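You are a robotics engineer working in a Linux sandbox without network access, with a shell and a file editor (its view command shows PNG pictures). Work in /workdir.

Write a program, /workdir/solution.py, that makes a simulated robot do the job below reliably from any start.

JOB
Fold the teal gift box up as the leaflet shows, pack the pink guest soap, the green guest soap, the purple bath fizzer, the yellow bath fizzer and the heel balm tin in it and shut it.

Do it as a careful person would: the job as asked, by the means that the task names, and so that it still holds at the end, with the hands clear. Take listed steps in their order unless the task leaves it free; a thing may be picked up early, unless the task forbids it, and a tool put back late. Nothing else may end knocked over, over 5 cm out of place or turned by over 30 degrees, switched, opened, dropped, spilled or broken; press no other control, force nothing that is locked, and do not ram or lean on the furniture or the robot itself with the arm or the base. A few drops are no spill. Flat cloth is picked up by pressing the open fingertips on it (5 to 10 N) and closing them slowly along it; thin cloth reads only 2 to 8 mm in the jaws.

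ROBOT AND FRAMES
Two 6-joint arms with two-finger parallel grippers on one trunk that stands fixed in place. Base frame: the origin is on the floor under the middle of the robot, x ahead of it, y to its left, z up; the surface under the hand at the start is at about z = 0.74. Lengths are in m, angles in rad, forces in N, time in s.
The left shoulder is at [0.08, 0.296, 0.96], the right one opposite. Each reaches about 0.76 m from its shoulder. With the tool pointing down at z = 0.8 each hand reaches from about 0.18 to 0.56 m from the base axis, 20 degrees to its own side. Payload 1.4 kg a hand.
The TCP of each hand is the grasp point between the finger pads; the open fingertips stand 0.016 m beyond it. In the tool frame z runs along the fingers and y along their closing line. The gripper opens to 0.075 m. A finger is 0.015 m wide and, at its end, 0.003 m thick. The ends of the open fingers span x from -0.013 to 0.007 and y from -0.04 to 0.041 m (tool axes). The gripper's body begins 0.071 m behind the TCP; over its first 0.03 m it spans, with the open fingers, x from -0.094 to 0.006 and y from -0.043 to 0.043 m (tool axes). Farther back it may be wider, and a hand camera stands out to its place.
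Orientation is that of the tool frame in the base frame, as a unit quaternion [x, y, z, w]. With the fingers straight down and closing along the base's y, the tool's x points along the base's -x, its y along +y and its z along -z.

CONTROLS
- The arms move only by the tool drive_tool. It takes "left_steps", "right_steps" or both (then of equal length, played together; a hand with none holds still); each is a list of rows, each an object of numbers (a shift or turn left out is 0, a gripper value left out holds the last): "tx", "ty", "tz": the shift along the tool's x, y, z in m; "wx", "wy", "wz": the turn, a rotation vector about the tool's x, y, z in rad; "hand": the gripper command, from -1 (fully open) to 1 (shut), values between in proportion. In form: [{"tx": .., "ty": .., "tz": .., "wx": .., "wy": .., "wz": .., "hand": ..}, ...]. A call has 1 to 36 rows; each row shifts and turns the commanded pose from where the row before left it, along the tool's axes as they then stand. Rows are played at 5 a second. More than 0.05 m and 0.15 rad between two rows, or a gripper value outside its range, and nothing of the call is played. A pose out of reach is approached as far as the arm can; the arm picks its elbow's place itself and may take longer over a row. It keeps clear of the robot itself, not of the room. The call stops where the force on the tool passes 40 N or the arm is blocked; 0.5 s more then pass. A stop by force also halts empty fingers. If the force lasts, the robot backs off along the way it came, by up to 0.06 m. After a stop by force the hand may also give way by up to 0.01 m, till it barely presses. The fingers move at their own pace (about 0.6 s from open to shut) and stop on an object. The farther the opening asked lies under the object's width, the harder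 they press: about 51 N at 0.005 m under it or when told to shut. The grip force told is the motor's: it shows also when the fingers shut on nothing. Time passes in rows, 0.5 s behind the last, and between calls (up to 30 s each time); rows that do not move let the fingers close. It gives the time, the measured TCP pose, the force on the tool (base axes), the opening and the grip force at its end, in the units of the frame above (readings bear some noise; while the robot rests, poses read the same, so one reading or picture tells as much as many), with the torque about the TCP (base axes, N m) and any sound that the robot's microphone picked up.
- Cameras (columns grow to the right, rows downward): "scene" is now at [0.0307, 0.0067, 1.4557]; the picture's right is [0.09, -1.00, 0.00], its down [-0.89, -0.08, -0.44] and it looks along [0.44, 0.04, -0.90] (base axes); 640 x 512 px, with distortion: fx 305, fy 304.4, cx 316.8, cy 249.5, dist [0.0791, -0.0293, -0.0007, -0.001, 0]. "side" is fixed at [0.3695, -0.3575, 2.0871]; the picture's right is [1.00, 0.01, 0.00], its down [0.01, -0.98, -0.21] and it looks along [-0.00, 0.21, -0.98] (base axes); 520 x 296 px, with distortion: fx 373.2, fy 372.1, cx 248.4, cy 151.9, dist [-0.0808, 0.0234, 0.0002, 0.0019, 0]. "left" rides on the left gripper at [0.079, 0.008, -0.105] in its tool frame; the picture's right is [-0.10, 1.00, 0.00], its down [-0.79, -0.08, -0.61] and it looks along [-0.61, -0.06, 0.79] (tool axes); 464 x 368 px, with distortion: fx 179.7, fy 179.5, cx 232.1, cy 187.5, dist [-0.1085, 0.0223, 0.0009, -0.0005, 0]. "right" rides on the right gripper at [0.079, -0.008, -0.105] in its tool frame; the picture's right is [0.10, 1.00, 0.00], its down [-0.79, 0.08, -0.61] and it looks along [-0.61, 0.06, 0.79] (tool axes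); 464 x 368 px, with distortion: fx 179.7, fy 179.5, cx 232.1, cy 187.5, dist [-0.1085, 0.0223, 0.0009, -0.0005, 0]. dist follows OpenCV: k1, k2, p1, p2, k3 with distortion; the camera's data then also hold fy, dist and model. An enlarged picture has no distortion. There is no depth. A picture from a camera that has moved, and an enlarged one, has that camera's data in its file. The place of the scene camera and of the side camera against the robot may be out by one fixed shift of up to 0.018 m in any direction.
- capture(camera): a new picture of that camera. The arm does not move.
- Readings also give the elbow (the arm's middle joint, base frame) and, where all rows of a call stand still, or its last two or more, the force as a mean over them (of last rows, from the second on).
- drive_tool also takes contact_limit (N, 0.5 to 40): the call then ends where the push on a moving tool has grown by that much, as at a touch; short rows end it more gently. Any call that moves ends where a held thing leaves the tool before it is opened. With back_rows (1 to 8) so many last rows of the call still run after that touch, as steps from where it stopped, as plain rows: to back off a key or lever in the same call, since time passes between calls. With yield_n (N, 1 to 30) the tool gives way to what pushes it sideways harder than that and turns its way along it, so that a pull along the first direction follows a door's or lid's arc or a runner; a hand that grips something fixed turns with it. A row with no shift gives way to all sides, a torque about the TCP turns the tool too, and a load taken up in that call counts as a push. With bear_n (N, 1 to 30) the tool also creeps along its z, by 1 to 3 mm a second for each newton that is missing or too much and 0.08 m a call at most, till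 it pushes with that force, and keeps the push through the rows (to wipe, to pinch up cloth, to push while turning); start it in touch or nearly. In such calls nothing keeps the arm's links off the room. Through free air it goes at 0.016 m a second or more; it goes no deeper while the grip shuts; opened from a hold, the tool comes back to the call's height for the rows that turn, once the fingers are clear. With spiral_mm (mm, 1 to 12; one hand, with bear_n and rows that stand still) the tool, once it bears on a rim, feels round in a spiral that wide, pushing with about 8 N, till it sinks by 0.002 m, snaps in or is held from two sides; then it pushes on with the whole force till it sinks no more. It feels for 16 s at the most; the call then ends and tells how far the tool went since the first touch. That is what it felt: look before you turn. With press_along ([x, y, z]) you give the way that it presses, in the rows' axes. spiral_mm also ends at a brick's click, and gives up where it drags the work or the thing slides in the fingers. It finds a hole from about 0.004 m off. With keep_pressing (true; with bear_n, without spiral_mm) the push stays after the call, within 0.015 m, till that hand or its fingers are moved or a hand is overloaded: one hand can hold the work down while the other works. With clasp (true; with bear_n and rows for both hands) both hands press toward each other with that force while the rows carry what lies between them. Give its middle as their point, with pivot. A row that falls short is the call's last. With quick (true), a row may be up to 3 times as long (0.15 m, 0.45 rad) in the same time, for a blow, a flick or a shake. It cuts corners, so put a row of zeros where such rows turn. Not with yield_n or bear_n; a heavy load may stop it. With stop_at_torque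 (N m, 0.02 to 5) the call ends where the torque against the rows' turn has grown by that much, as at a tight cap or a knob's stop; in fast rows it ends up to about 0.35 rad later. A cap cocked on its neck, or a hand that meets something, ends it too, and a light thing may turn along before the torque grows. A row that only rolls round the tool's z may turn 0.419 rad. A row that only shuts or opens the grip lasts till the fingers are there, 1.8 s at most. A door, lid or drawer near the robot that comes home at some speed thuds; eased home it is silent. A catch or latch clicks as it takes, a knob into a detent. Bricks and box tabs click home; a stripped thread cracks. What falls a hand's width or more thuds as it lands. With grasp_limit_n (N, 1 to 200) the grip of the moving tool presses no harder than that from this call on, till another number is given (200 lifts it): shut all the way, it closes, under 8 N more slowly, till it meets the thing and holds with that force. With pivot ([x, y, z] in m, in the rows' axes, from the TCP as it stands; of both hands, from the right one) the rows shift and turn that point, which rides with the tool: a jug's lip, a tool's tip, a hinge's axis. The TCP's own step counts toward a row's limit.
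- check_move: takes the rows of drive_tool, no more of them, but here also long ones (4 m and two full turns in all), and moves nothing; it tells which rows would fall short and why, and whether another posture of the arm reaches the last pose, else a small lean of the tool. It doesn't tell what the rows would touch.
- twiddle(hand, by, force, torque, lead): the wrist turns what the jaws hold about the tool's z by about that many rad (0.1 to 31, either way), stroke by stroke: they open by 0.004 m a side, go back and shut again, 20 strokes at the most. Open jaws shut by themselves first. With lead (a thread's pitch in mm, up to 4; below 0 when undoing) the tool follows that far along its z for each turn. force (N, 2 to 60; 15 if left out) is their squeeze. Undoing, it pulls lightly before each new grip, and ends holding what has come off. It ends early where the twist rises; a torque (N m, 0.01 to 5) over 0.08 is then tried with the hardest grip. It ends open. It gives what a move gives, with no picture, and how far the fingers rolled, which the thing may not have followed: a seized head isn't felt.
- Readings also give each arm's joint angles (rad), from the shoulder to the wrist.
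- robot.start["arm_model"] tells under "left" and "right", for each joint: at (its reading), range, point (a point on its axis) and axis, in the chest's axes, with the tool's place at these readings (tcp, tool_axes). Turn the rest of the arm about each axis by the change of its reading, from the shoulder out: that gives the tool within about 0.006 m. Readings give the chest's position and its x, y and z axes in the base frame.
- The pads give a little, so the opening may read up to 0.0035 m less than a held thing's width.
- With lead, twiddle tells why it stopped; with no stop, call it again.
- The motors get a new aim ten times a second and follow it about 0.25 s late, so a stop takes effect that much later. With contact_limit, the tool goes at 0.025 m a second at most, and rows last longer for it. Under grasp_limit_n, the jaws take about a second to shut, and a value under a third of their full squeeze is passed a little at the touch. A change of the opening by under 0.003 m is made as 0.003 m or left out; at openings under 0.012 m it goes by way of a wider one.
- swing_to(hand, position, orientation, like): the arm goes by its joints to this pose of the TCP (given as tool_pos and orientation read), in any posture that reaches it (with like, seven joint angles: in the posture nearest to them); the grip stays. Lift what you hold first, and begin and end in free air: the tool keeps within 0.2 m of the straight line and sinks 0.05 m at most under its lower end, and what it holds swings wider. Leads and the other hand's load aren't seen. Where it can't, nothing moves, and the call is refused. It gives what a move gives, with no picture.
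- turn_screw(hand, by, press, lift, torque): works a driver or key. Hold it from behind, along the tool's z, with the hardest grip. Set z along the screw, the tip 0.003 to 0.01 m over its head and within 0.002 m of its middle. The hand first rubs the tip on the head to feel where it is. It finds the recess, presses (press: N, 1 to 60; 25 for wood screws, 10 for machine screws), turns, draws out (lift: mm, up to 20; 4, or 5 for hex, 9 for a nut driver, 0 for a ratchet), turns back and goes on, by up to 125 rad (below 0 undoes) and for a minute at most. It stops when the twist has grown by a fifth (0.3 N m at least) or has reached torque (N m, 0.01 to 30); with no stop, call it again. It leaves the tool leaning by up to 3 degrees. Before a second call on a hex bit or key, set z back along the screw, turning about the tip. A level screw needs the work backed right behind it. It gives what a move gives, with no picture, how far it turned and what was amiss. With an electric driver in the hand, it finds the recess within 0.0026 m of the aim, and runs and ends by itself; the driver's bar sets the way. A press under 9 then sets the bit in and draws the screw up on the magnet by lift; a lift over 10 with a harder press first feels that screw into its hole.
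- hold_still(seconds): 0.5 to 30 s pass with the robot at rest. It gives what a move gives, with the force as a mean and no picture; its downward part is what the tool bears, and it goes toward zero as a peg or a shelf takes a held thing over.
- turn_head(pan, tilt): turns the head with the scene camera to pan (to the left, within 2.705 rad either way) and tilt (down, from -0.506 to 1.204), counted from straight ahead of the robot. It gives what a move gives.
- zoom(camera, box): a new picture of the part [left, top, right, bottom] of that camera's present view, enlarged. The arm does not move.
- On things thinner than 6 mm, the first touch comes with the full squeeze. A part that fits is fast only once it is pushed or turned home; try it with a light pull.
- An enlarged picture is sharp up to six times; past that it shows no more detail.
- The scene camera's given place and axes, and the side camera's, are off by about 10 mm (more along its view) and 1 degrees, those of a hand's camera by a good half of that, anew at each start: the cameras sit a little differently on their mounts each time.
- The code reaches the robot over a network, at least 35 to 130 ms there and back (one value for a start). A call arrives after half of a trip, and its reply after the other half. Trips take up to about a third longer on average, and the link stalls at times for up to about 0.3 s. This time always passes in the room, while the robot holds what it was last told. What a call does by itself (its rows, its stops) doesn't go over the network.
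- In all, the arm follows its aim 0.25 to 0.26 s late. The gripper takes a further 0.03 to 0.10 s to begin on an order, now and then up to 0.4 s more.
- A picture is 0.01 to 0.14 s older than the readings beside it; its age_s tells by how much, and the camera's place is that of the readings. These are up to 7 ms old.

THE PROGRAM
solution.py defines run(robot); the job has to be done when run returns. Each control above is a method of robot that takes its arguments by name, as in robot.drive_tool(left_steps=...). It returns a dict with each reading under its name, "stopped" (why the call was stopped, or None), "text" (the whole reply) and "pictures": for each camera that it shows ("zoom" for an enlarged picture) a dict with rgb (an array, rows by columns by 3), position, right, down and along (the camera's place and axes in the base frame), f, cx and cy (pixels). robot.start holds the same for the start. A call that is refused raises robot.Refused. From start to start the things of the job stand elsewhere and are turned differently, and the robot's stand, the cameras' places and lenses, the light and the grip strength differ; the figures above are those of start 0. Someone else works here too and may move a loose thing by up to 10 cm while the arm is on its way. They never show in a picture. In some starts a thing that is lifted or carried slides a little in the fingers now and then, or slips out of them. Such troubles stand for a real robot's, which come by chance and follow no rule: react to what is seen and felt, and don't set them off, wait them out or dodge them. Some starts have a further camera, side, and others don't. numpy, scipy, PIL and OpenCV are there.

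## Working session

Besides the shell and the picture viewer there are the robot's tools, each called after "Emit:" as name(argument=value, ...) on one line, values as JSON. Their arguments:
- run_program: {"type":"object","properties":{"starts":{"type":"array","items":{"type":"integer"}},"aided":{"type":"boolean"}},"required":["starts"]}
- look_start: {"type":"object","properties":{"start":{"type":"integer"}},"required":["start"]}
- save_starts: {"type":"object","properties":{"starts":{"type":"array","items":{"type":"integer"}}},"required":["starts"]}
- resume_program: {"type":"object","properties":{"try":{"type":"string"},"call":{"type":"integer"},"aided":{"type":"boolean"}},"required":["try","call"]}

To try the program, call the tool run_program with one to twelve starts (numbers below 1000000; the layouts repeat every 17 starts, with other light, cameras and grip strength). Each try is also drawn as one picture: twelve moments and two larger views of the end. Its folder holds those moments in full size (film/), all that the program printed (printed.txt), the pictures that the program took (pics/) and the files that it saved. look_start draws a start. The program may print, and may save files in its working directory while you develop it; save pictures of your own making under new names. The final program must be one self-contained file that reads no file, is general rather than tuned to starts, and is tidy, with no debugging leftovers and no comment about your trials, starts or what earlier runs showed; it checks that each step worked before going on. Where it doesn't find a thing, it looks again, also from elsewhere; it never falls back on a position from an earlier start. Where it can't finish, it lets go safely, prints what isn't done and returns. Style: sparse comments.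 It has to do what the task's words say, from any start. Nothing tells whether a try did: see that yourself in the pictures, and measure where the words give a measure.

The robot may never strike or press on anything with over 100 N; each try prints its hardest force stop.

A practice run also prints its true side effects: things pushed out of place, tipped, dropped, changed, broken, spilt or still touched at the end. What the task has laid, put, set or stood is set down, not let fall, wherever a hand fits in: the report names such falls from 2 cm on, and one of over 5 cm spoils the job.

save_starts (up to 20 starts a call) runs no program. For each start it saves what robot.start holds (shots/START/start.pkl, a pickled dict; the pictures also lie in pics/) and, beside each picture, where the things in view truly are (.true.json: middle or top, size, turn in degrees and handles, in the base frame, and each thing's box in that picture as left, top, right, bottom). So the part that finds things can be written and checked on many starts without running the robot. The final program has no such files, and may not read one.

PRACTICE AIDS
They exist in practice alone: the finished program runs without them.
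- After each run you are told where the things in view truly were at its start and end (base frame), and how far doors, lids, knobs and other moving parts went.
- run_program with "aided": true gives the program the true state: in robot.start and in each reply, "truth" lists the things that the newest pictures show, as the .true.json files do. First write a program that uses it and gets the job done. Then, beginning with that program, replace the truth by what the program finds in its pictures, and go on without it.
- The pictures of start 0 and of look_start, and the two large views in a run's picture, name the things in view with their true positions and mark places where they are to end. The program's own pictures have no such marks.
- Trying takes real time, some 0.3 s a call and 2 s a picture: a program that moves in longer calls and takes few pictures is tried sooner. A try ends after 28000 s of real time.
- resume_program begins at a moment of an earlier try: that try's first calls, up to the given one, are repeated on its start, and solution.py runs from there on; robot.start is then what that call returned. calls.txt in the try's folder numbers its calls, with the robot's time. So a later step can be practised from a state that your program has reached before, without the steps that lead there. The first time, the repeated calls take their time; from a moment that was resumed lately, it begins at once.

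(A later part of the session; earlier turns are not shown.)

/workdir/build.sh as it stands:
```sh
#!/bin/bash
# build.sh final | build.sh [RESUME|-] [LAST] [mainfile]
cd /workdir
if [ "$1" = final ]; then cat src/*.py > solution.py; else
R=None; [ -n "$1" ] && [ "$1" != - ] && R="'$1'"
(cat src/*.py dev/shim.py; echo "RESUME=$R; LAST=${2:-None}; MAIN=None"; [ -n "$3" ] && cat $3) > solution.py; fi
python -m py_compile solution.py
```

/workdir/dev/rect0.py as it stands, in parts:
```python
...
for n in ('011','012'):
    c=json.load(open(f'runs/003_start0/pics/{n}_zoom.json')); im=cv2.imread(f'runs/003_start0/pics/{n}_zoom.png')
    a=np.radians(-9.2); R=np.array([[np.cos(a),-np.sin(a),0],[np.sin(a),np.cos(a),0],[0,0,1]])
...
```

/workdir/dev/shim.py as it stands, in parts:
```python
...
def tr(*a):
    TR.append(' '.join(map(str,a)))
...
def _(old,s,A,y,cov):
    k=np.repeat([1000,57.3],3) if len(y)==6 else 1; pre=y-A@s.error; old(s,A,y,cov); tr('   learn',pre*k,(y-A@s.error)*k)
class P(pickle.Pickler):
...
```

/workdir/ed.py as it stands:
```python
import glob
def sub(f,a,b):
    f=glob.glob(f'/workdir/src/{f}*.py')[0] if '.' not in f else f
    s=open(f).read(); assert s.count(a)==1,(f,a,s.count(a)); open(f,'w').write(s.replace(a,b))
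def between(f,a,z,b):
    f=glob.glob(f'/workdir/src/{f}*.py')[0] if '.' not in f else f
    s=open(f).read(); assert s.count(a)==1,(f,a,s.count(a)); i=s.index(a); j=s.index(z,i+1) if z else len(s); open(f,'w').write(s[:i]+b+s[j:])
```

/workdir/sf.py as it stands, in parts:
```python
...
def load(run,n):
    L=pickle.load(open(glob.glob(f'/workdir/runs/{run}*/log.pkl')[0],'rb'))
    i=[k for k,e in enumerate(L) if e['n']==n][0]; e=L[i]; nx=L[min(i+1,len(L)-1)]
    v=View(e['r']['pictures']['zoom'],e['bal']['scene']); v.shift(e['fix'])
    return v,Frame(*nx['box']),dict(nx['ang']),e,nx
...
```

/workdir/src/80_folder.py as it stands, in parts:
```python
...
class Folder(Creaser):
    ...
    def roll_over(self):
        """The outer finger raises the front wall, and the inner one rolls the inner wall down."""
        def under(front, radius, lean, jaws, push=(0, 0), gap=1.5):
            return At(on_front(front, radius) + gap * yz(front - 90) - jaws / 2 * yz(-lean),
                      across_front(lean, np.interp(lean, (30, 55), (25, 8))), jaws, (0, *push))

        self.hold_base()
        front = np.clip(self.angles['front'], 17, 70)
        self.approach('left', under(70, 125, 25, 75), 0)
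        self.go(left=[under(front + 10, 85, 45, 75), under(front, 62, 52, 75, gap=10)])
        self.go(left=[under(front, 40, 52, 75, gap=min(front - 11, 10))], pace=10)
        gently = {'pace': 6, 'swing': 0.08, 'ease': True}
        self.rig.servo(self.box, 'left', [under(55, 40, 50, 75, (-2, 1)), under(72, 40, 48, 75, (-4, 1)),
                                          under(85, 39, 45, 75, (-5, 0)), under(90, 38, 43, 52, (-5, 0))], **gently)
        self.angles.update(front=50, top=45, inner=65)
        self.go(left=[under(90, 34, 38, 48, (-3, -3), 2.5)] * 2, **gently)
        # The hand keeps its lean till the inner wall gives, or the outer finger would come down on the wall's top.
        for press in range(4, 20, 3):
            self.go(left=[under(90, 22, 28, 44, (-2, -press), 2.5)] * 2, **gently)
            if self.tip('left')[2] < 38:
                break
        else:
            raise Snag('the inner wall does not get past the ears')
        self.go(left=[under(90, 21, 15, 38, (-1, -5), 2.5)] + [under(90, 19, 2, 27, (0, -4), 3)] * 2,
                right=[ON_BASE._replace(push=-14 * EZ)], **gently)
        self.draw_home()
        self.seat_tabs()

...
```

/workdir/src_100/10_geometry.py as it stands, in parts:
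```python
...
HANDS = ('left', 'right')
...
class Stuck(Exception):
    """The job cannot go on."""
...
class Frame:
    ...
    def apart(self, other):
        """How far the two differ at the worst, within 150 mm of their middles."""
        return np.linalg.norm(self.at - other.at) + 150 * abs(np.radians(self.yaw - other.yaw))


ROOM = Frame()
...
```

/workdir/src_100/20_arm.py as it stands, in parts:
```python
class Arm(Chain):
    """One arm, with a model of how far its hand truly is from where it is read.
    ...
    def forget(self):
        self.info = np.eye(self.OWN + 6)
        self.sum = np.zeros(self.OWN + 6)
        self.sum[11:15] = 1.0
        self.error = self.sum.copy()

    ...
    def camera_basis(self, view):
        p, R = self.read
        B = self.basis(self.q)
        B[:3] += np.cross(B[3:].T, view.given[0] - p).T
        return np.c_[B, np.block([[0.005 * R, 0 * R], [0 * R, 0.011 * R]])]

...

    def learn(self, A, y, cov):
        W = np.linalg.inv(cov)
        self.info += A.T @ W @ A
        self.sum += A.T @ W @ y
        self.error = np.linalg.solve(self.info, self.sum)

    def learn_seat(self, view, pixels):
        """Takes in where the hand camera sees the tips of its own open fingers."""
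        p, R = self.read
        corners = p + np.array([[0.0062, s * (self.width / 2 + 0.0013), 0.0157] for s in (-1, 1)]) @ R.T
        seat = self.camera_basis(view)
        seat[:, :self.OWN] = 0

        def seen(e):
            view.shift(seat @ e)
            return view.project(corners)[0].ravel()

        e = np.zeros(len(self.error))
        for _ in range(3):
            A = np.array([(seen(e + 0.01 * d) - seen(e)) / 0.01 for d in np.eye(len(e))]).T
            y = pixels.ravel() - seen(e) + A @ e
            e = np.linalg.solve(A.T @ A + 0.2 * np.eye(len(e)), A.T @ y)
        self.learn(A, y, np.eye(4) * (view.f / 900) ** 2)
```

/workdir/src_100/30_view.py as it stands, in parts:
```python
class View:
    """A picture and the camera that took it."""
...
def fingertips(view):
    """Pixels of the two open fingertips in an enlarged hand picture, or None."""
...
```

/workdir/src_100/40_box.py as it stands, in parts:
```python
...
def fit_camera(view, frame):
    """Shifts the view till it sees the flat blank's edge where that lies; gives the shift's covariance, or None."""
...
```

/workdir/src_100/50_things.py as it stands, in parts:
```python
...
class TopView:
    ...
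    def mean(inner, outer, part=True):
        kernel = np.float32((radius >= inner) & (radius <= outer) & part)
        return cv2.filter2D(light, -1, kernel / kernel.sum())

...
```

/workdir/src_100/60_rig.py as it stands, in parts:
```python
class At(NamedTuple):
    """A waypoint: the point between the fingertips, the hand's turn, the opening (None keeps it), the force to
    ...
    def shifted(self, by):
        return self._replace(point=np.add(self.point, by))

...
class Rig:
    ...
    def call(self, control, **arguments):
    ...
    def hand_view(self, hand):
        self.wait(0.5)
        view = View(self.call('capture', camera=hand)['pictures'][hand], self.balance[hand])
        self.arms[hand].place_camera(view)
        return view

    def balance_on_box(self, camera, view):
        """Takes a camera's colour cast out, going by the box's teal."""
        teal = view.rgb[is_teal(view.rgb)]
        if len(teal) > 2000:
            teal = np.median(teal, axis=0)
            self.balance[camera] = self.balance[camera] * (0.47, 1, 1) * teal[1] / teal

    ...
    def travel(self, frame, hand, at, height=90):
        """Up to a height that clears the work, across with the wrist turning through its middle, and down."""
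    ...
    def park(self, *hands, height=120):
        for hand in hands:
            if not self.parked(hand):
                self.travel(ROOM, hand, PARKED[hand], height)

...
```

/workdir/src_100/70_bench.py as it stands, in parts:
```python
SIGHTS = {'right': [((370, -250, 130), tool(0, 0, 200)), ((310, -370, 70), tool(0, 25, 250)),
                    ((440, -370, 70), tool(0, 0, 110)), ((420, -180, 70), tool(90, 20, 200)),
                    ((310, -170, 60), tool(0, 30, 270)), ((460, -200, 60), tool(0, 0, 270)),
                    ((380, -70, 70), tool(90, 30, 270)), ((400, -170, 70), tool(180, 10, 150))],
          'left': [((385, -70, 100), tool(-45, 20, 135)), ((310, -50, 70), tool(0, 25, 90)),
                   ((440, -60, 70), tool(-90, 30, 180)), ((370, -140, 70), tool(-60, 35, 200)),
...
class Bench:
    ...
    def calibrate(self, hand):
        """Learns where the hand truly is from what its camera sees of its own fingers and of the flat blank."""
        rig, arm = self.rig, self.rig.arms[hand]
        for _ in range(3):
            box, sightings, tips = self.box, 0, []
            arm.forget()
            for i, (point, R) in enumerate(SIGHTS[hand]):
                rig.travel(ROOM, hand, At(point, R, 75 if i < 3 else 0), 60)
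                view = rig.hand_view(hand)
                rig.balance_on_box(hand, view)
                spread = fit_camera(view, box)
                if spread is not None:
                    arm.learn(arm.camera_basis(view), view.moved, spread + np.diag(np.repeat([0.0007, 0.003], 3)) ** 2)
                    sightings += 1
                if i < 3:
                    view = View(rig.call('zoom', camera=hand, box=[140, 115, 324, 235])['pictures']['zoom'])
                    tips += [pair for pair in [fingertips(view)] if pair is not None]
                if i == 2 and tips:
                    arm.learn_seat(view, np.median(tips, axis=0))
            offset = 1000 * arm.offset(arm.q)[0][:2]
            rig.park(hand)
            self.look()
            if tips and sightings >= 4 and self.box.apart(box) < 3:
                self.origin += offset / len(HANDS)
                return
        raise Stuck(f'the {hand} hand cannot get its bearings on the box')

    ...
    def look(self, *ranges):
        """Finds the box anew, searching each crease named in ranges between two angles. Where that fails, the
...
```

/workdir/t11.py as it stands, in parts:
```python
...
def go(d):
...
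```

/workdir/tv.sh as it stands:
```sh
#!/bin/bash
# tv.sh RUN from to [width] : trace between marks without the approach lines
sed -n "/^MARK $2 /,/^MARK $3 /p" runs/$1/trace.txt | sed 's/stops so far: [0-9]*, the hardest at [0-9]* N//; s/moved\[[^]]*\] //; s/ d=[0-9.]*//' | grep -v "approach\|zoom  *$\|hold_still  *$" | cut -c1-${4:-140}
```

View /tmp/m.png

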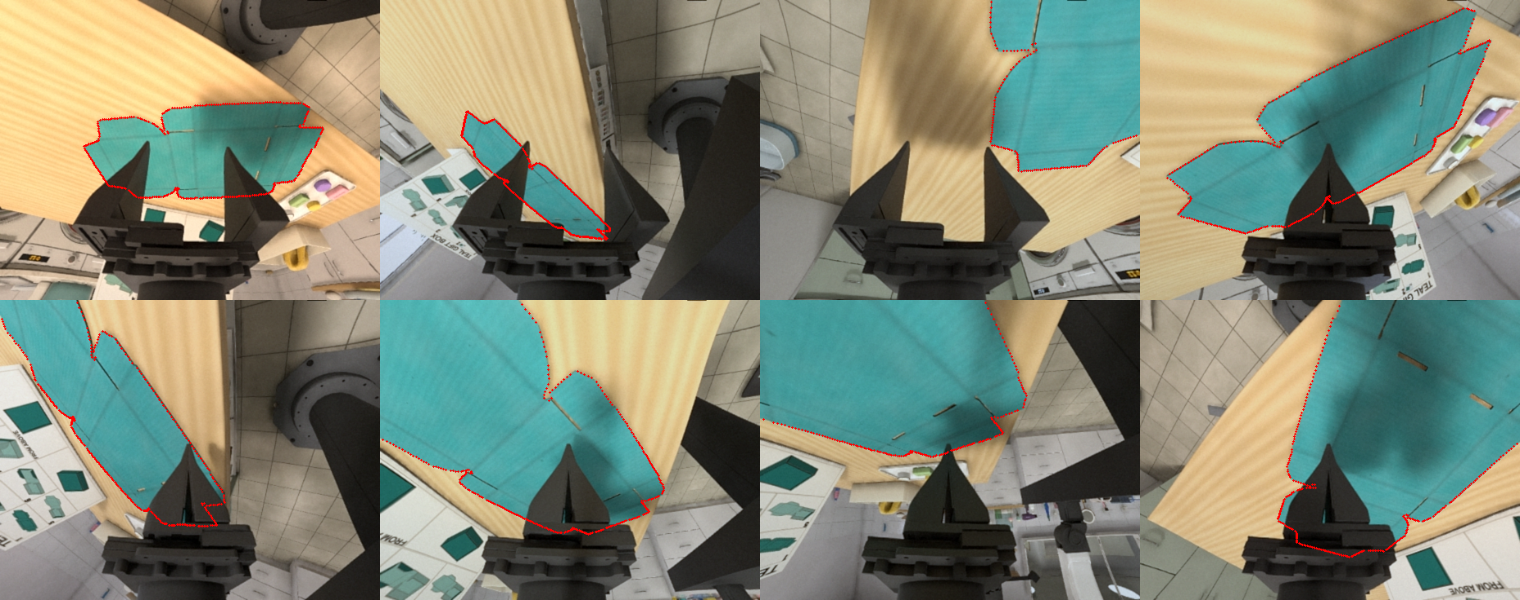

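```bash
cd /workdir && sed -n '/^def fingertips/,/^def /p' src/30_view.py; cat > t12.py <<'E'
import pickle,sys,glob,json,os
from PIL import Image
exec(''.join(open(f).read() for f in sorted(glob.glob('src/*.py'))))
np.set_printoptions(precision=0,suppress=True,linewidth=200)
ims=[]; R={0:[],1:[]}
for d in sorted(glob.glob('runs/09[349]*')+glob.glob('runs/10[04]*')):
    Z=sorted(glob.glob(d+'/pics/0[0-5]*_zoom.png')); Z=Z[1:4]+Z[5:8]
    for i,z in enumerate(Z):
        p=json.load(open(z[:-3]+'json')); p['rgb']=np.array(Image.open(z).convert('RGB')); v=View(p); t=fingertips(v)
        R[i//3].append((z,v,t))
for h in R:
    T=np.array([((t-(v.cx,v.cy))/v.f*600).ravel() for z,v,t in R[h] if t is not None]); m=np.median(T,0); D=T[:,2:]-T[:,:2]
    print(h,len(R[h]),len(T),m,np.percentile(T-m,[1,99],axis=0).ravel(),np.median(D,0),np.percentile(D,[0,3,97,100],axis=0).ravel(),R[h][0][1].f,R[h][0][1].rgb.shape)
    for k,(z,v,t) in enumerate(R[h]):
        grp=[x[2] for x in R[h][k//3*3:k//3*3+3] if x[2] is not None]
        if t is None or abs(t-np.median(grp,0)).max()>3 or '315' in z and h:
            print(z,None if t is None else t.ravel()); im=v.rgb.astype(np.uint8).copy()
            for p in ([] if t is None else t): cv2.circle(im,tuple(np.int32(p)),6,(255,0,0),2)
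            ims.append(cv2.resize(im,(300,196)))
ims+=[0*ims[0]]*(-len(ims)%5)
cv2.imwrite('/tmp/m.png',np.vstack([np.hstack(ims[i:i+5]) for i in range(0,len(ims),5)])[...,::-1])
E
python t12.py | cut -c1-170 | sed 's/runs.//; s/_start/:/; s/.pics./ /; s/_zoom.png//' | paste -sd';'
```

```text
def fingertips(view):
    """Pixels of the two open fingertips in an enlarged hand picture, or None."""
    light = cv2.GaussianBlur(view.rgb.max(2), (0, 0), 1.0)
    h, w = light.shape
    dark = np.percentile(light, 8)
    rough = opened(light < dark + 0.35 * (np.median(light[:h // 4]) - dark), 5)
    tips = []
    for left in (0, w // 2):
        n, labels, stats, _ = cv2.connectedComponentsWithStats(rough[:, left:left + w // 2])
        if n < 2:
            return None
        rows, cols = np.nonzero(labels == 1 + stats[1:, cv2.CC_STAT_AREA].argmax())
        top = rows.min()
        if not 12 < top < h - 20:
            return None
        u = cols[rows < top + 3].mean() + left
        v = np.arange(top - 10, top + 8, 0.25)
        line = sample(light, np.c_[np.full(len(v), u), v])
        tips.append([u, v[np.argmax(line < (line[:12].mean() + line[-12:].mean()) / 2)]])
    return np.array(tips)
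0 138 126 [-169.  -46.  166.  -75.] [-45. -42. -45. -40.  32.  30.  32.  37.] [334. -27.] [ 303. -122.  305.  -36.  367.  -24.  368.  -22.] 432.1 (374, 464, 3);094:26 015 None;094:37 011 [124. 202. 377. 175.];099:22 015 None;099:24 015 None;099:27 020 [110. 186. 375.  98.];099:29 015 None;099:40 015 None;100:208 011 [114. 186. 342. 161.];100:209 015 None;100:210 015 None;100:213 015 None;100:216 015 None;104:311 015 None;104:315 015 None;104:318 015 None;104:319 011 [ 92. 174. 345. 146.];104:324 015 [ 90. 190. 345. 161.];1 138 130 [-162.  -78.  173.  -52.] [-33. -33. -68. -56.  35.  33. 139.  34.] [336.  27.] [ 224. -169.  304.    5.  414.   33.  491.   34.] 432.1 (374, 464, 3);093:102 043 [109. 156. 270. 138.];094:23 043 None;094:26 043 None;094:37 043 [122. 160. 400. 154.];099:22 048 [138. 164. 357. 178.];099:25 038 [108. 142. 462. 160.];099:29 043 None;100:207 043 [ 92. 162. 421. 169.];100:209 043 None;100:212 038 [109. 162. 461. 179.];100:213 043 None;100:216 043 None;104:314 038 [116. 164. 404. 174.];104:315 038 [105. 183. 446.  62.];104:315 043 None;104:315 048 [105. 183. 344. 201.];104:318 043 None;104:319 043 [115. 172. 409. 177.];104:320 043 [127. 163. 297. 152.]
```

View /tmp/m.png

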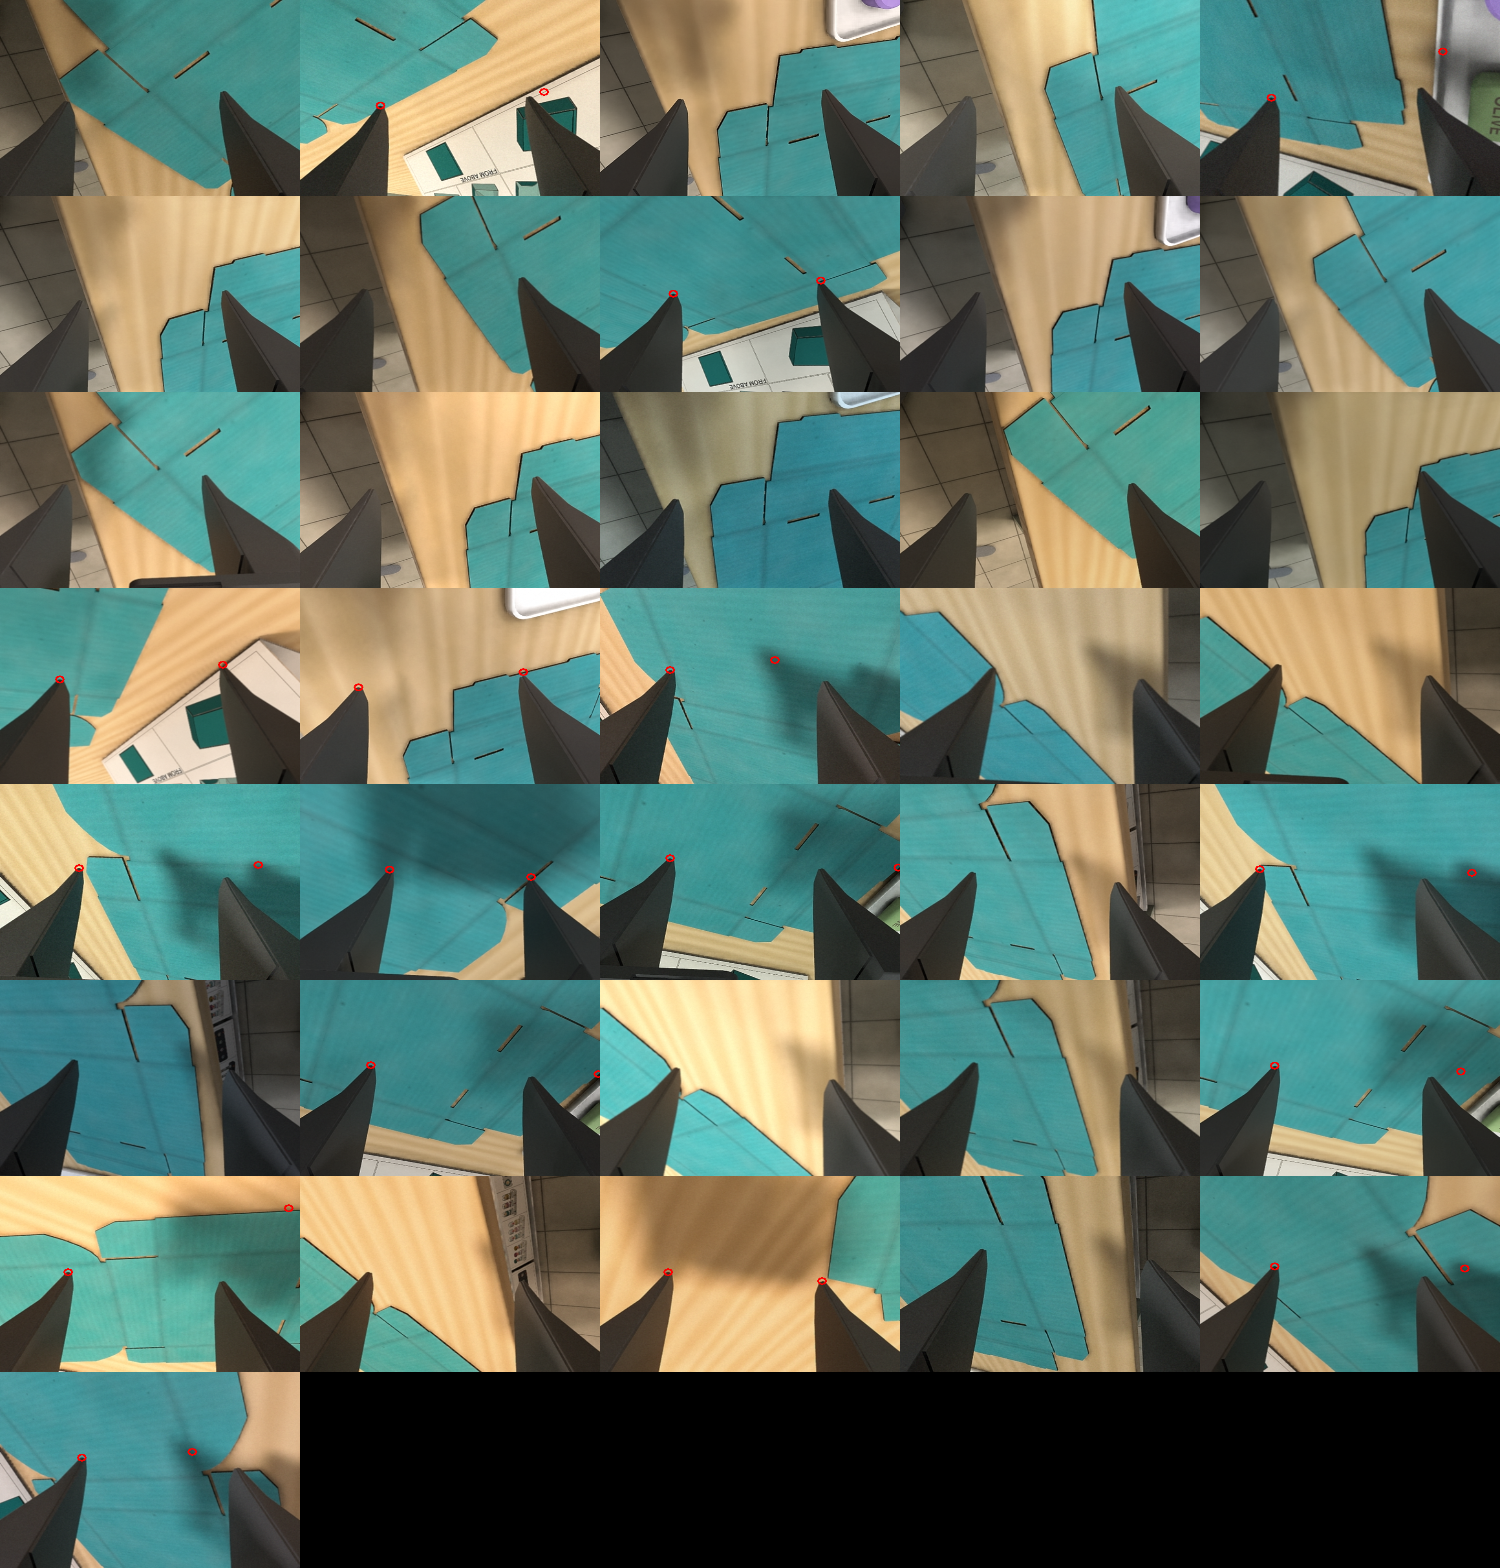

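```bash
cd /workdir && python - <<'E'
from ed import *
sub('30','''def fingertips(view):
    """Pixels of the two open fingertips in an enlarged hand picture, or None."""
    light = cv2.GaussianBlur(view.rgb.max(2), (0, 0), 1.0)
''','''def fingertips(views):
    """Pixels of the two open fingertips, which alone are dark in all these enlarged hand pictures, or None."""
    light = np.max([cv2.GaussianBlur(view.rgb.max(2), (0, 0), 1.0) for view in views], axis=0)
''')
sub('30','''    return np.array(tips)
''','''    across, down = abs(np.subtract(*tips)) / views[0].f
    return np.array(tips) if 0.47 < across < 0.65 and 0.025 < down < 0.07 else None
''')
sub('20','''    def learn(self, A, y, cov):
        W = np.linalg.inv(cov)
''','''    def learn(self, A, y, cov):
        """Takes in a measurement and gives what is left unexplained of it."""
        W = np.linalg.inv(cov)
''')
sub('20','''        self.error = np.linalg.solve(self.info, self.sum)
''','''        self.error = np.linalg.solve(self.info, self.sum)
        return y - A @ self.error
''')
between('70','''        for _ in range(3):
            box, sightings, tips''','''        raise Stuck(f'the {hand} hand cannot''','''        for shift in ((0, 0, 0), (30, 0, 10), (-20, 20, 20)):
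            box, misses, closeups, tips = self.box, [], [], None
            arm.forget()
            for i, (point, R) in enumerate(SIGHTS[hand]):
                rig.travel(ROOM, hand, At(point, R, 75 if i < 3 else 0).shifted(shift), 60)
                view = rig.hand_view(hand)
                rig.balance_on_box(hand, view)
                spread = fit_camera(view, box)
                if spread is not None:
                    spread += np.diag(np.repeat([0.0007, 0.003], 3)) ** 2
                    misses.append(np.linalg.norm(arm.learn(arm.camera_basis(view), view.moved, spread)[:3]))
                if i < 3:
                    closeups.append(View(rig.call('zoom', camera=hand, box=[140, 115, 324, 235])['pictures']['zoom']))
                if i == 2 and (tips := fingertips(closeups)) is not None:
                    arm.learn_seat(closeups[-1], tips)
            offset = 1000 * arm.offset(arm.q)[0][:2]
            rig.park(hand)
            self.look()
            if tips is not None and len(misses) >= 4 and max(misses) < 0.009 and self.box.apart(box) < 3:
                self.origin += offset / len(HANDS)
                return
''')
sub('dev/shim.py',"pre=y-A@s.error; old(s,A,y,cov); tr('   learn',pre*k,(y-A@s.error)*k)","pre=y-A@s.error; r=old(s,A,y,cov); tr('   learn',pre*k,r*k); return r")
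E
cat > t12.py <<'E'
import pickle,sys,glob,json,os
from PIL import Image
O={}; exec(''.join(open(f).read() for f in sorted(glob.glob('src_100/*.py'))),O)
exec(''.join(open(f).read() for f in sorted(glob.glob('src/*.py'))))
np.set_printoptions(precision=1,suppress=True,linewidth=200)
E=[]
for d in sorted(glob.glob('runs/08*')+glob.glob('runs/09*')+glob.glob('runs/10*')):
    Z=sorted(glob.glob(d+'/pics/0[0-5]*_zoom.png'))
    if len(Z)<8: continue
    for g in (Z[1:4],Z[5:8]):
        V=[]
        for z in g:
            p=json.load(open(z[:-3]+'json')); p['rgb']=np.array(Image.open(z).convert('RGB')); V.append(View(p))
        if any(v.rgb.shape!=(374,464,3) for v in V): continue
        t=fingertips(V); o=np.median([x for x in map(O['fingertips'],V) if x is not None],0)
        if t is None or abs(t-o).max()>1.5: print(g[0],None if t is None else (t-o).ravel())
        else: E.append((t-o).ravel())
print(len(E),np.mean(E,0),np.std(E,0))
E
python t12.py; cat >> t11.py <<'E'
E
python - <<'E'
import t11,numpy as np
old=t11.Arm.learn
def l(s,A,y,c):
    r=old(s,A,y,c); print(round(np.linalg.norm(r[:3])*(1000 if len(r)==6 else 1),1),end=' '); return r
t11.Arm.learn=l
t11.go('runs/104_start315')
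E
```

```text
runs/104_start315/pics/038_zoom.png [  0.    0.  -51.4  69.6]
139 [-0.  -0.  -0.1 -0. ] [0.2 0.2 0.3 0.1]
0.0 0.3 0.7 0.1 1.0 0.7 1.4 0.0 0.2 2.3 0.2 0.8 2.1 1.3 1.0 1.2 
```

```bash
cd /workdir && python - <<'E'
from ed import *
sub('80','''        for press in range(4, 20, 3):
            self.go(left=[under(90, 22, 28, 44, (-2, -press), 2.5)] * 2, **gently)
''','''        for press in range(7, 23, 3):
            self.go(left=[under(90, 31, 28, 46, (press / 3 - 3, -press), 2.5)] * 2, **gently)
''')
E
./tv.sh 104_start310 8 9 150 | grep -B7 -A6 release | cut -c1-110; ./tv.sh 104_start317 8 9 150 | grep -B3 -A1 release| cut -c1-110;  ./tv.sh 104_start317 3 4 150 | grep -B4 -A5 release; grep -A3 "^#11[12] " runs/104_start324/trace.txt | cut -c1-130; sed -n '/def grasp/,/def slide_tray/p' src/85_packer.py | head -120
```

```text
#496 put  l 1,-36,12 e=1,-0,5 F=-1,0,1 w=38.6/14  
#497 put  l -1,-34,79 e=-1,2,-8 F=-2,3,-1 w=47.6/0  
#498 find_treats  l -81,430,201 e=2,-1,1 F=-1,-1,0 w=29.6/0  
   fit 386,-80,0 err[1.  0.4 0.1] mis=0.000 fbe85 nbe86 fw102 nw103 flap56 back40 lid1
#501 pick  l -7,258,73 e=1,-2,4 F=-4,1,-0 w=59.7/0  
#502 pick  l -8,260,70 e=-0,-0,1 F=-1,-0,-0 w=59.7/0  
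#504 pick capture   
#505 release  l -13,262,131 e=1,-2,-3 F=2,-2,-1 w=74.5/0  
#506 release  r -22,-329,223 e=-0,-1,3 F=2,-1,-0 w=31.9/0  
#507 find_treats  l -83,428,199 e=-0,-3,-1 F=-1,-1,-3 w=29.6/0  
   fit 386,-80,0 err[1.  0.4 0.1] mis=0.000 fbe85 nbe86 fw102 nw103 flap56 back40 lid1
#510 pick  l -5,261,72 e=3,0,4 F=3,-0,0 w=59.7/0  
#511 pick  l -8,260,69 e=-0,0,1 F=-1,2,-1 w=59.7/0  
#513 pick capture   
#514 pick  l -7,260,34 e=1,-1,4 F=1,0,1 w=59.7/0  
#485 pick  l -6,359,70 e=2,-0,1 F=-0,0,2 w=59.7/0  
#486 pick  l -9,359,68 e=-0,-0,-1 F=-0,0,-1 w=59.7/0  
#488 pick capture   
#489 release  l -17,361,128 e=-1,-1,-3 F=2,-0,-2 w=74.7/0  
#490 release  r -17,-328,221 e=1,-0,1 F=-5,4,-2 w=32.0/0  
#491 find_treats  l -117,429,196 e=0,-2,-4 F=0,-1,-0 w=29.8/0  
#179 lift  r 1,158,24 e=1,-1,2 F=1,5,21 w=44.5/17 inner=45 fs=78 top=3 
#180 lift  r 1,164,70 e=1,-2,-4 F=-3,-2,-1 w=55.5/0 [385,-202,-2 t0] inner=20 top=-0 
   fit 399,-197,-3 err[ 0.5 -1.  -0.5] mis=0.000 ns80 fs78 inner21
#186 turn_ear  r 87,117,33 e=1,-2,-4 F=2,2,-0 w=0.0/45 [376,-214,4 t0] ffe=2 fs=74 
#187 release  r 89,124,96 e=3,-2,-0 F=-6,-5,-1 w=16.0/0 [371,-217,5 t0]  
   fit 385,-211,4 err[ 0.1 -0.  -0.6] mis=0.000 ns80 fs74 inner25/20 ffe2
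#193 turn_ear  r 88,119,40 e=4,-0,3 F=1,1,2 w=1.9/59 [378,-220,6 t0] ffe=12 fs=86 
#194 turn_ear  r 77,38,41 e=3,-3,3 F=-2,-2,10 w=1.9/59 [379,-221,7 t0] ffe=149 
#196 turn_ear  r 56,80,91 e=1,-0,2 F=-4,-1,-1 w=30.1/0 ffe=86 fs=83 
   fit 393,-216,7 err[ 0.8 -0.9 -0.4] mis=0.000 ns80 fs83 inner24/20 ffe88
#111 lift  r 123,-20,3 e=4,0,1 F=0,1,19 w=57.2/0  
#112 lift  r 120,-19,2 e=2,1,-1 F=6,1,18 w=47.3/14 [386,-206,-7 t0]  
#113 lift  r 121,-18,28 e=12,2,2 F=1,1,-1 w=33.4/0 [381,-205,-7 t0] fs=6 stopped in row 12 (right hand): the force on the tool pas
#114 release  r 98,-20,76 e=-9,-2,-12 F=2,1,-1 w=49.5/0 [381,-205,-8 t0]  
#115 look zoom   
    def grasp(self, treat, spot):
        """The grip within reach that leaves the fingers most room, and how far it leans."""
        def room(bearing):
            hand = Frame(*spot.at[:2], bearing)
            fingers = [hand.moved(x, side * (treat.width / 2 + 12)).at for side in (-1, 1) for x in (-5, 12)]
            gaps = [np.linalg.norm(finger - self.spots[other].at) - other.length / 2
                    for finger in fingers for other in TREATS if other != treat]
            gaps += [abs(self.wall_distance(finger)) - 8 for finger in fingers]
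            return min(gaps + [self.table.room[self.table.cell(hand.moved(30, 0).at)] - 45, 12])

        arm, options = self.rig.arms['left'], []
        for bearing in range(-105, 76, 15) if treat.width == treat.length else (spot.yaw - 180, spot.yaw):
            for lean in sorted(range(-10, 40, 4), key=lambda lean: abs(lean - treat.lean - 2)):
                at = At(spot.at + 8.5 * EZ, tool(bearing, lean, bearing + 180), treat.width + 20)
                if arm.reaches(ROOM, at):
                    options.append((0.3 * abs(lean - treat.lean) + 0.03 * abs(bearing + 25) - room(bearing), at, lean))
                    break
        if not options:
            raise Stuck(f'the {treat.name} is out of reach')
        return min(options, key=lambda option: option[0])[1:]

    def pick(self, treat, missed):
        """Where the hand camera does not find the treat, the scene camera has to see it there a second time."""
        rig, spot = self.rig, self.spots[treat]
        rig.travel(ROOM, 'left', self.grasp(treat, spot)[0].shifted(60 * EZ))
        rig.settle('left')
        seen = find_treat(rig.hand_view('left'), treat, spot.at[:2], 18)
        if not seen and np.linalg.norm(missed.get(treat, ROOM).at - spot.at) > 5:
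            missed[treat] = spot
            raise Snag('it is not where it was')
        at, lean = self.grasp(treat, seen or spot)
        rig.go(ROOM, left=[at.shifted(60 * EZ), at.shifted(22 * EZ)])
        rig.settle('left')
        rig.go(ROOM, left=[at] * 2 + [at._replace(jaws=0)] * 7, pace=10, grip=12)
        self.check_hold(treat)
        return lean

    def check_hold(self, treat):
        if abs(self.rig.opening('left') - treat.width) > 8:
            raise Snag('it is not in the hand')

    def put(self, treat, lean):
        """Carries the treat low, lifts it over the front wall and sets it down."""
        rig, bearing = self.rig, -30 * (treat.width == treat.length)
        at = At(np.r_[treat.place, 7.5], tool(bearing, max(lean, treat.lean - 8), bearing + 180), 0)
        start = At(self.box.local(rig.goals['left'].point), self.box.R.T @ rig.goals['left'].turn, 0)
        low = start.shifted(35 * EZ)
        before_wall = low.shifted(-max(low.point[1] - 135, 0) * EY)
        self.go(left=[low, before_wall, before_wall.shifted(35 * EZ), at.shifted(70 * EZ)], pace=20)
        self.check_hold(treat)
        self.go(left=[at.shifted(28 * EZ)], pace=20)
        rig.settle('left')
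        self.check_hold(treat)
        self.go(left=[at.shifted(height * EZ) for height in (18, 10, 4, 1, 0, 0)])
        free = at._replace(jaws=treat.width + 8)
        self.go(left=[free] * 3 + [free.shifted(20 * EZ), free.shifted(80 * EZ)])

    def set_down(self):
        """Lowers whatever the left hand still holds till it rests, and lets go."""
        rig = self.rig
        if rig.opening('left') > 12 and rig.goals['left'].jaws == 0:
            here = ROOM.local(rig.arms['left'].tip)
            way = [At(np.r_[here[:2], z], rig.goals['left'].turn) for z in np.arange(here[2], 8, -10)]
            with suppress(Snag):
                rig.servo(ROOM, 'left', way, most=4)
        self.release()
```

```bash
cd /workdir && cat > mv.py <<'E'
# mv.py RUNPREFIX... : things that moved without the robot's doing (roughly)
import sys,glob,pickle,numpy as np
for p in sys.argv[1:]:
  for d in sorted(glob.glob(f'runs/{p}*')):
    L=pickle.load(open(d+'/log.pkl','rb')); W={int(l.split()[0][1:]):(l.split()+[''])[1] for l in open(d+'/trace.txt') if l.startswith('#')}
    last={}; out=[]
    for e in L:
        for t in e['r'].get('truth') or []:
            n=t['name']
            if 'centre' not in t or n.startswith('teal gift box '): continue
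            c=np.array(t['centre'])*1000
            if n in last:
                k,o=last[n]; acts={W.get(i) for i in range(k+1,e['n']+1)}
                own={'slide','push_box'} if n=='teal gift box' else {'slide_tray','put','push_box'}
                if np.linalg.norm(c-o)>14 and not acts&own: out.append(f"#{k}-{e['n']} {W.get(e['n'])} {n.split()[0]} {np.round(c-o)}")
            last[n]=e['n'],c
    if out: print(d[5:],'; '.join(out[:5]))
E
python mv.py 094 099 104; ./build.sh; python dry2.py 9 2>&1 | tail -3
```

```text
094_start18 #106-107 release teal [36. -2.  1.]; #124-125 release teal [36. -1.  1.]; #135-136 release teal [29. -3.  1.]
094_start23 #204-205 turn_ear teal [ -7. -22.   0.]
094_start33 #514-515 pick purple [18. 24.  0.]
094_start37 #94-95 release teal [-23.  -3.  27.]; #96-97 approach teal [  2.   1. -28.]; #132-133 bend_over teal [-18.  -2.   1.]
099_start19 #154-155 turn_ear teal [14. -9.  0.]; #171-172 turn_ear teal [13.  9.  2.]; #408-409 pick heel [-29.  42.   0.]
099_start22 #224-225 turn_ear teal [ 13. -10.   0.]
099_start24 #87-88 bend_over teal [14.  1.  0.]; #476-477 pick purple [12. 23. -1.]
099_start25 #97-98 bend_over teal [-14.  -3.   1.]
099_start27 #94-95 bend_over teal [16.  1.  2.]; #98-99 bend_over teal [-14.  -3.   0.]
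099_start29 #92-93 bend_over teal [15. -1.  1.]
099_start35 #97-98 bend_over teal [-19.   0.   1.]
099_start43 #533-534 pick pink [  2. -28.   0.]; #534-535 pick pink [  3. -57.   0.]
099_start54 #540-541 pick green [-45. -65.   0.]; #541-542 pick green [-11. -15.   0.]
104_start310 #89-90 wedge teal [21.  4.  0.]
104_start311 #209-210 turn_ear teal [12.  7.  2.]
104_start317 #87-88 wedge teal [18.  4.  0.]; #185-186 turn_ear teal [ -9. -12.   0.]
104_start323 #139-140 bend_over teal [-16.  -4.   1.]
104_start324 #92-93 bend_over teal [16. -3.  0.]; #96-97 bend_over teal [-18.   1.   1.]
lift:ns48>32 bend_over:ns45>23 bend_over:nw45>37 9 492,229,0 711s 
```

Emit:
run_program(starts=[311,325,326,329,330,332,349,335,333,339,341,336], aided=true)

```text
start 311: the program ran to its end; ended at 1159 s after 593 calls; force stops 0; side effects: none; picture: runs/105_start311/film.png
truly, at the start (base frame, m): teal gift box middle [0.441, -0.243, 0.741], turned 174.0 degrees; pink guest soap middle [0.451, 0.084, 0.753], turned -82.0 degrees; teal gift box inside top [0.441, -0.245, 0.743], turned 174.0 degrees; green guest soap middle [0.54, 0.009, 0.753], turned -82.0 degrees; purple bath fizzer middle [0.458, 0.002, 0.753], turned -85.0 degrees; yellow bath fizzer middle [0.532, 0.091, 0.753], turned -85.0 degrees; heel balm tin middle [0.616, 0.059, 0.753], turned -85.0 degrees; teal gift box right front ear middle [0.336, -0.124, 0.741], turned to -0.0 degrees (shut 90.0, open 0.0); teal gift box right side middle [0.325, -0.231, 0.741], turned to 0.0 degrees (shut 90.0, open 0.0); teal gift box front wall middle [0.453, -0.136, 0.741], turned to -0.0 degrees (shut 90.0, open 0.0); teal gift box wall top middle [0.455, -0.108, 0.741], turned to -0.0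 degrees (shut 90.0, open 0.0); teal gift box inner wall middle [0.458, -0.079, 0.741], turned to -0.0 degrees (shut 90.0, open 0.0); teal gift box right back ear middle [0.314, -0.337, 0.741], turned to 0.0 degrees (shut 90.0, open 0.0); teal gift box back wall middle [0.43, -0.35, 0.741], turned to -0.0 degrees (shut 90.0, open 0.0); teal gift box left front ear middle [0.569, -0.148, 0.741], turned to -0.0 degrees (shut 90.0, open 0.0); teal gift box left side middle [0.558, -0.255, 0.741], turned to 0.0 degrees (shut 90.0, open 0.0)
truly, at the end (base frame, m): teal gift box middle [0.4, -0.142, 0.741], turned -178.0 degrees; pink guest soap middle [0.363, -0.107, 0.752], turned -90.0 degrees; green guest soap middle [0.434, -0.105, 0.752], turned -86.0 degrees; purple bath fizzer middle [0.4, -0.184, 0.752], turned -83.0 degrees; yellow bath fizzer middle [0.343, -0.168, 0.752], turned -87.0 degrees; heel balm tin middle [0.45, -0.166, 0.752], turned -81.0 degrees; soap tray middle [0.532, 0.048, 0.745], turned -84.0 degrees; teal gift box right back ear middle [0.339, -0.222, 0.767], turned to 89.5 degrees (shut 90.0, open 0.0); teal gift box back wall middle [0.402, -0.224, 0.767], turned to 87.7 degrees (shut 90.0, open 0.0); teal gift box wall top middle [0.398, -0.063, 0.792], turned to 92.3 degrees (shut 90.0, open 0.0); teal gift box right front ear middle [0.335, -0.065, 0.767], turned to 89.6 degrees (shut 90.0, open 0.0); teal gift box front wall middle [0.398, -0.06, 0.767], turned to 89.5 degrees (shut 90.0, open 0.0); teal gift box inner wall middle [0.398, -0.067, 0.767], turned to 86.9 degrees (shut 90.0, open 0.0); teal gift box left back ear middle [0.465, -0.218, 0.767], turned to 89.5 degrees (shut 90.0, open 0.0); teal gift box lid flap middle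 [0.398, -0.072, 0.765], turned to 85.2 degrees (shut 90.0, open 0.0)
truly, parts that move: teal gift box right front ear turns from 90 (shut) to 0 (open) degrees: -0 at the start, -4.9 to 149.6 on the way, 89.6 at the end; teal gift box right side turns from 90 (shut) to 0 (open) degrees: 0 at the start, 0 to 138 on the way, 89.6 at the end; teal gift box front wall turns from 90 (shut) to 0 (open) degrees: -0 at the start, -0.1 to 91.6 on the way, 89.5 at the end; teal gift box wall top turns from 90 (shut) to 0 (open) degrees: -0 at the start, -0.3 to 96.1 on the way, 92.3 at the end; teal gift box inner wall turns from 90 (shut) to 0 (open) degrees: -0 at the start, -0 to 103.3 on the way, 86.9 at the end; teal gift box right back ear turns from 90 (shut) to 0 (open) degrees: 0 at the start, -5 to 146.5 on the way, 89.5 at the end; teal gift box back wall turns from 90 (shut) to 0 (open) degrees: -0 at the start, -0.2 to 90.5 on the way, 87.7 at the end; teal gift box left front ear turns from 90 (shut) to 0 (open) degrees: -0 at the start, -19.8 to 145.3 on the way, 89.6 at the end
1@62 2@70 3@176 4@217 5@242 6@278 7@415 8@442 9@530 10@578 11@593

start 325: the program ran to its end; ended at 1153 s after 624 calls; force stops 0; side effects: none; picture: runs/105_start325/film.png
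truly, at the start (base frame, m): teal gift box middle [0.42, -0.166, 0.741], turned 169.0 degrees; pink guest soap middle [0.31, 0.17, 0.753], turned -87.0 degrees; teal gift box inside top [0.42, -0.167, 0.743], turned 169.0 degrees; green guest soap middle [0.392, 0.088, 0.753], turned -87.0 degrees; purple bath fizzer middle [0.31, 0.088, 0.753], turned -90.0 degrees; yellow bath fizzer middle [0.392, 0.17, 0.753], turned -90.0 degrees; heel balm tin middle [0.472, 0.13, 0.753], turned -90.0 degrees; soap tray middle [0.39, 0.13, 0.745], turned -90.0 degrees; teal gift box right side middle [0.305, -0.144, 0.741], turned to 0.0 degrees (shut 90.0, open 0.0); teal gift box right front ear middle [0.325, -0.039, 0.741], turned to -0.0 degrees (shut 90.0, open 0.0); teal gift box right back ear middle [0.286, -0.249, 0.741], turned to 0.0 degrees (shut 90.0, open 0.0); teal gift box front wall middle [0.44, -0.06, 0.741], turned to -0.0 degrees (shut 90.0, open 0.0); teal gift box wall top middle [0.445, -0.032, 0.741], turned to -0.0 degrees (shut 90.0, open 0.0); teal gift box inner wall middle [0.45, -0.004, 0.741], turned to -0.0 degrees (shut 90.0, open 0.0); teal gift box back wall middle [0.4, -0.271, 0.741], turned to -0.0 degrees (shut 90.0, open 0.0); yellow t-shirt middle [0.659, 0.349, 0.782], its own corners (two of the hem, then the upper outer ends) [[0.659, 0.423, 0.745], [0.673, 0.35, 0.745], [0.566, 0.296, 0.745], [0.744, 0.399, 0.745]], the middle of its top edge [0.65, 0.27, 0.751], 19% lying open
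truly, at the end (base frame, m): teal gift box middle [0.394, -0.08, 0.741], turned -179.0 degrees; pink guest soap middle [0.358, -0.052, 0.752], turned -89.0 degrees; teal gift box inside top [0.394, -0.082, 0.743], turned -179.0 degrees; green guest soap middle [0.428, -0.051, 0.752], turned -89.0 degrees; purple bath fizzer middle [0.394, -0.115, 0.752], turned -89.0 degrees; yellow bath fizzer middle [0.344, -0.106, 0.752], turned -87.0 degrees; heel balm tin middle [0.444, -0.105, 0.752], turned -89.0 degrees; soap tray middle [0.39, 0.13, 0.745], turned -90.0 degrees; yellow t-shirt middle [0.659, 0.349, 0.782], its own corners (two of the hem, then the upper outer ends) [[0.659, 0.423, 0.745], [0.673, 0.35, 0.745], [0.566, 0.296, 0.745], [0.744, 0.399, 0.745]], the middle of its top edge [0.65, 0.27, 0.751], 19% lying open; small washing basket middle [0.66, 0.35, 0.782], turned 180.0 degrees; teal gift box wall top middle [0.393, -0.002, 0.792], turned to 91.1 degrees (shut 90.0, open 0.0); teal gift box front wall middle [0.393, 0.001, 0.767], turned to 89.4 degrees (shut 90.0, open 0.0); teal gift box inner wall middle [0.393, -0.006, 0.767], turned to 88.1 degrees (shut 90.0, open 0.0); teal gift box lid flap middle [0.393, -0.01, 0.765], turned to 85.0 degrees (shut 90.0, open 0.0); teal gift box left front ear middle [0.455, -0.001, 0.767], turned to 89.6 degrees (shut 90.0, open 0.0); teal gift box right back ear middle [0.332, -0.16, 0.767], turned to 89.5 degrees (shut 90.0, open 0.0)
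truly, parts that move: teal gift box right side turns from 90 (shut) to 0 (open) degrees: 0 at the start, 0 to 141.4 on the way, 89.7 at the end; teal gift box right front ear turns from 90 (shut) to 0 (open) degrees: -0 at the start, -11 to 149.4 on the way, 89.6 at the end; teal gift box right back ear turns from 90 (shut) to 0 (open) degrees: 0 at the start, -11.2 to 146 on the way, 89.5 at the end; teal gift box front wall turns from 90 (shut) to 0 (open) degrees: -0 at the start, -0.1 to 91.2 on the way, 89.4 at the end; teal gift box wall top turns from 90 (shut) to 0 (open) degrees: -0 at the start, -0.3 to 97.1 on the way, 91.1 at the end; teal gift box inner wall turns from 90 (shut) to 0 (open) degrees: -0 at the start, -0 to 107.3 on the way, 88.1 at the end; teal gift box back wall turns from 90 (shut) to 0 (open) degrees: -0 at the start, -0.6 to 90.5 on the way, 87.7 at the end; teal gift box right lid wing turns from 90 (shut) to 0 (open) degrees: 0 at the start, 0 to 163 on the way, 94.8 at the end
1@78 2@79 3@176 4@218 5@237 6@272 7@394 8@418 9@572 10@622 11@624

start 326: the program ran to its end; ended at 1179 s after 603 calls; force stops 1, the hardest at 43 N; side effects: none; picture: runs/105_start326/film.png
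truly, at the start (base frame, m): teal gift box middle [0.299, -0.21, 0.741], turned 177.0 degrees; pink guest soap middle [0.466, 0.097, 0.753], turned 99.0 degrees; teal gift box inside top [0.299, -0.212, 0.743], turned 177.0 degrees; green guest soap middle [0.376, 0.17, 0.753], turned 99.0 degrees; purple bath fizzer middle [0.458, 0.179, 0.753], turned 96.0 degrees; yellow bath fizzer middle [0.385, 0.089, 0.753], turned 96.0 degrees; heel balm tin middle [0.301, 0.12, 0.753], turned 96.0 degrees; teal gift box front wall middle [0.305, -0.103, 0.741], turned to -0.0 degrees (shut 90.0, open 0.0); teal gift box left front ear middle [0.422, -0.11, 0.741], turned to -0.0 degrees (shut 90.0, open 0.0); teal gift box left side middle [0.416, -0.217, 0.741], turned to 0.0 degrees (shut 90.0, open 0.0); teal gift box wall top middle [0.307, -0.074, 0.741], turned to -0.0 degrees (shut 90.0, open 0.0); teal gift box inner wall middle [0.309, -0.046, 0.741], turned to -0.0 degrees (shut 90.0, open 0.0); teal gift box left back ear middle [0.41, -0.324, 0.741], turned to 0.0 degrees (shut 90.0, open 0.0); teal gift box back wall middle [0.293, -0.317, 0.741], turned to -0.0 degrees (shut 90.0, open 0.0); teal gift box right front ear middle [0.189, -0.096, 0.741], turned to -0.0 degrees (shut 90.0, open 0.0); teal gift box right side middle [0.182, -0.203, 0.741], turned to 0.0 degrees (shut 90.0, open 0.0)
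truly, at the end (base frame, m): teal gift box middle [0.395, -0.09, 0.741], turned -180.0 degrees; pink guest soap middle [0.356, -0.063, 0.752], turned 90.0 degrees; teal gift box inside top [0.395, -0.092, 0.743], turned -180.0 degrees; green guest soap middle [0.431, -0.061, 0.752], turned 90.0 degrees; purple bath fizzer middle [0.394, -0.125, 0.752], turned 96.0 degrees; yellow bath fizzer middle [0.344, -0.117, 0.752], turned 96.0 degrees; heel balm tin middle [0.445, -0.116, 0.752], turned 111.0 degrees; soap tray middle [0.383, 0.129, 0.745], turned 96.0 degrees; yellow t-shirt middle [0.609, 0.349, 0.782], its own corners (two of the hem, then the upper outer ends) [[0.609, 0.423, 0.745], [0.623, 0.35, 0.745], [0.516, 0.296, 0.745], [0.694, 0.399, 0.745]], the middle of its top edge [0.6, 0.27, 0.751], 19% lying open; small washing basket middle [0.61, 0.35, 0.782], turned 180.0 degrees; teal gift box wall top middle [0.395, -0.011, 0.792], turned to 91.7 degrees (shut 90.0, open 0.0); teal gift box right front ear middle [0.332, -0.012, 0.767], turned to 89.6 degrees (shut 90.0, open 0.0); teal gift box front wall middle [0.395, -0.008, 0.767], turned to 89.4 degrees (shut 90.0, open 0.0); teal gift box inner wall middle [0.395, -0.015, 0.767], turned to 87.5 degrees (shut 90.0, open 0.0); teal gift box lid flap middle [0.395, -0.02, 0.765], turned to 85.0 degrees (shut 90.0, open 0.0); teal gift box left front ear middle [0.457, -0.011, 0.767], turned to 89.6 degrees (shut 90.0, open 0.0)
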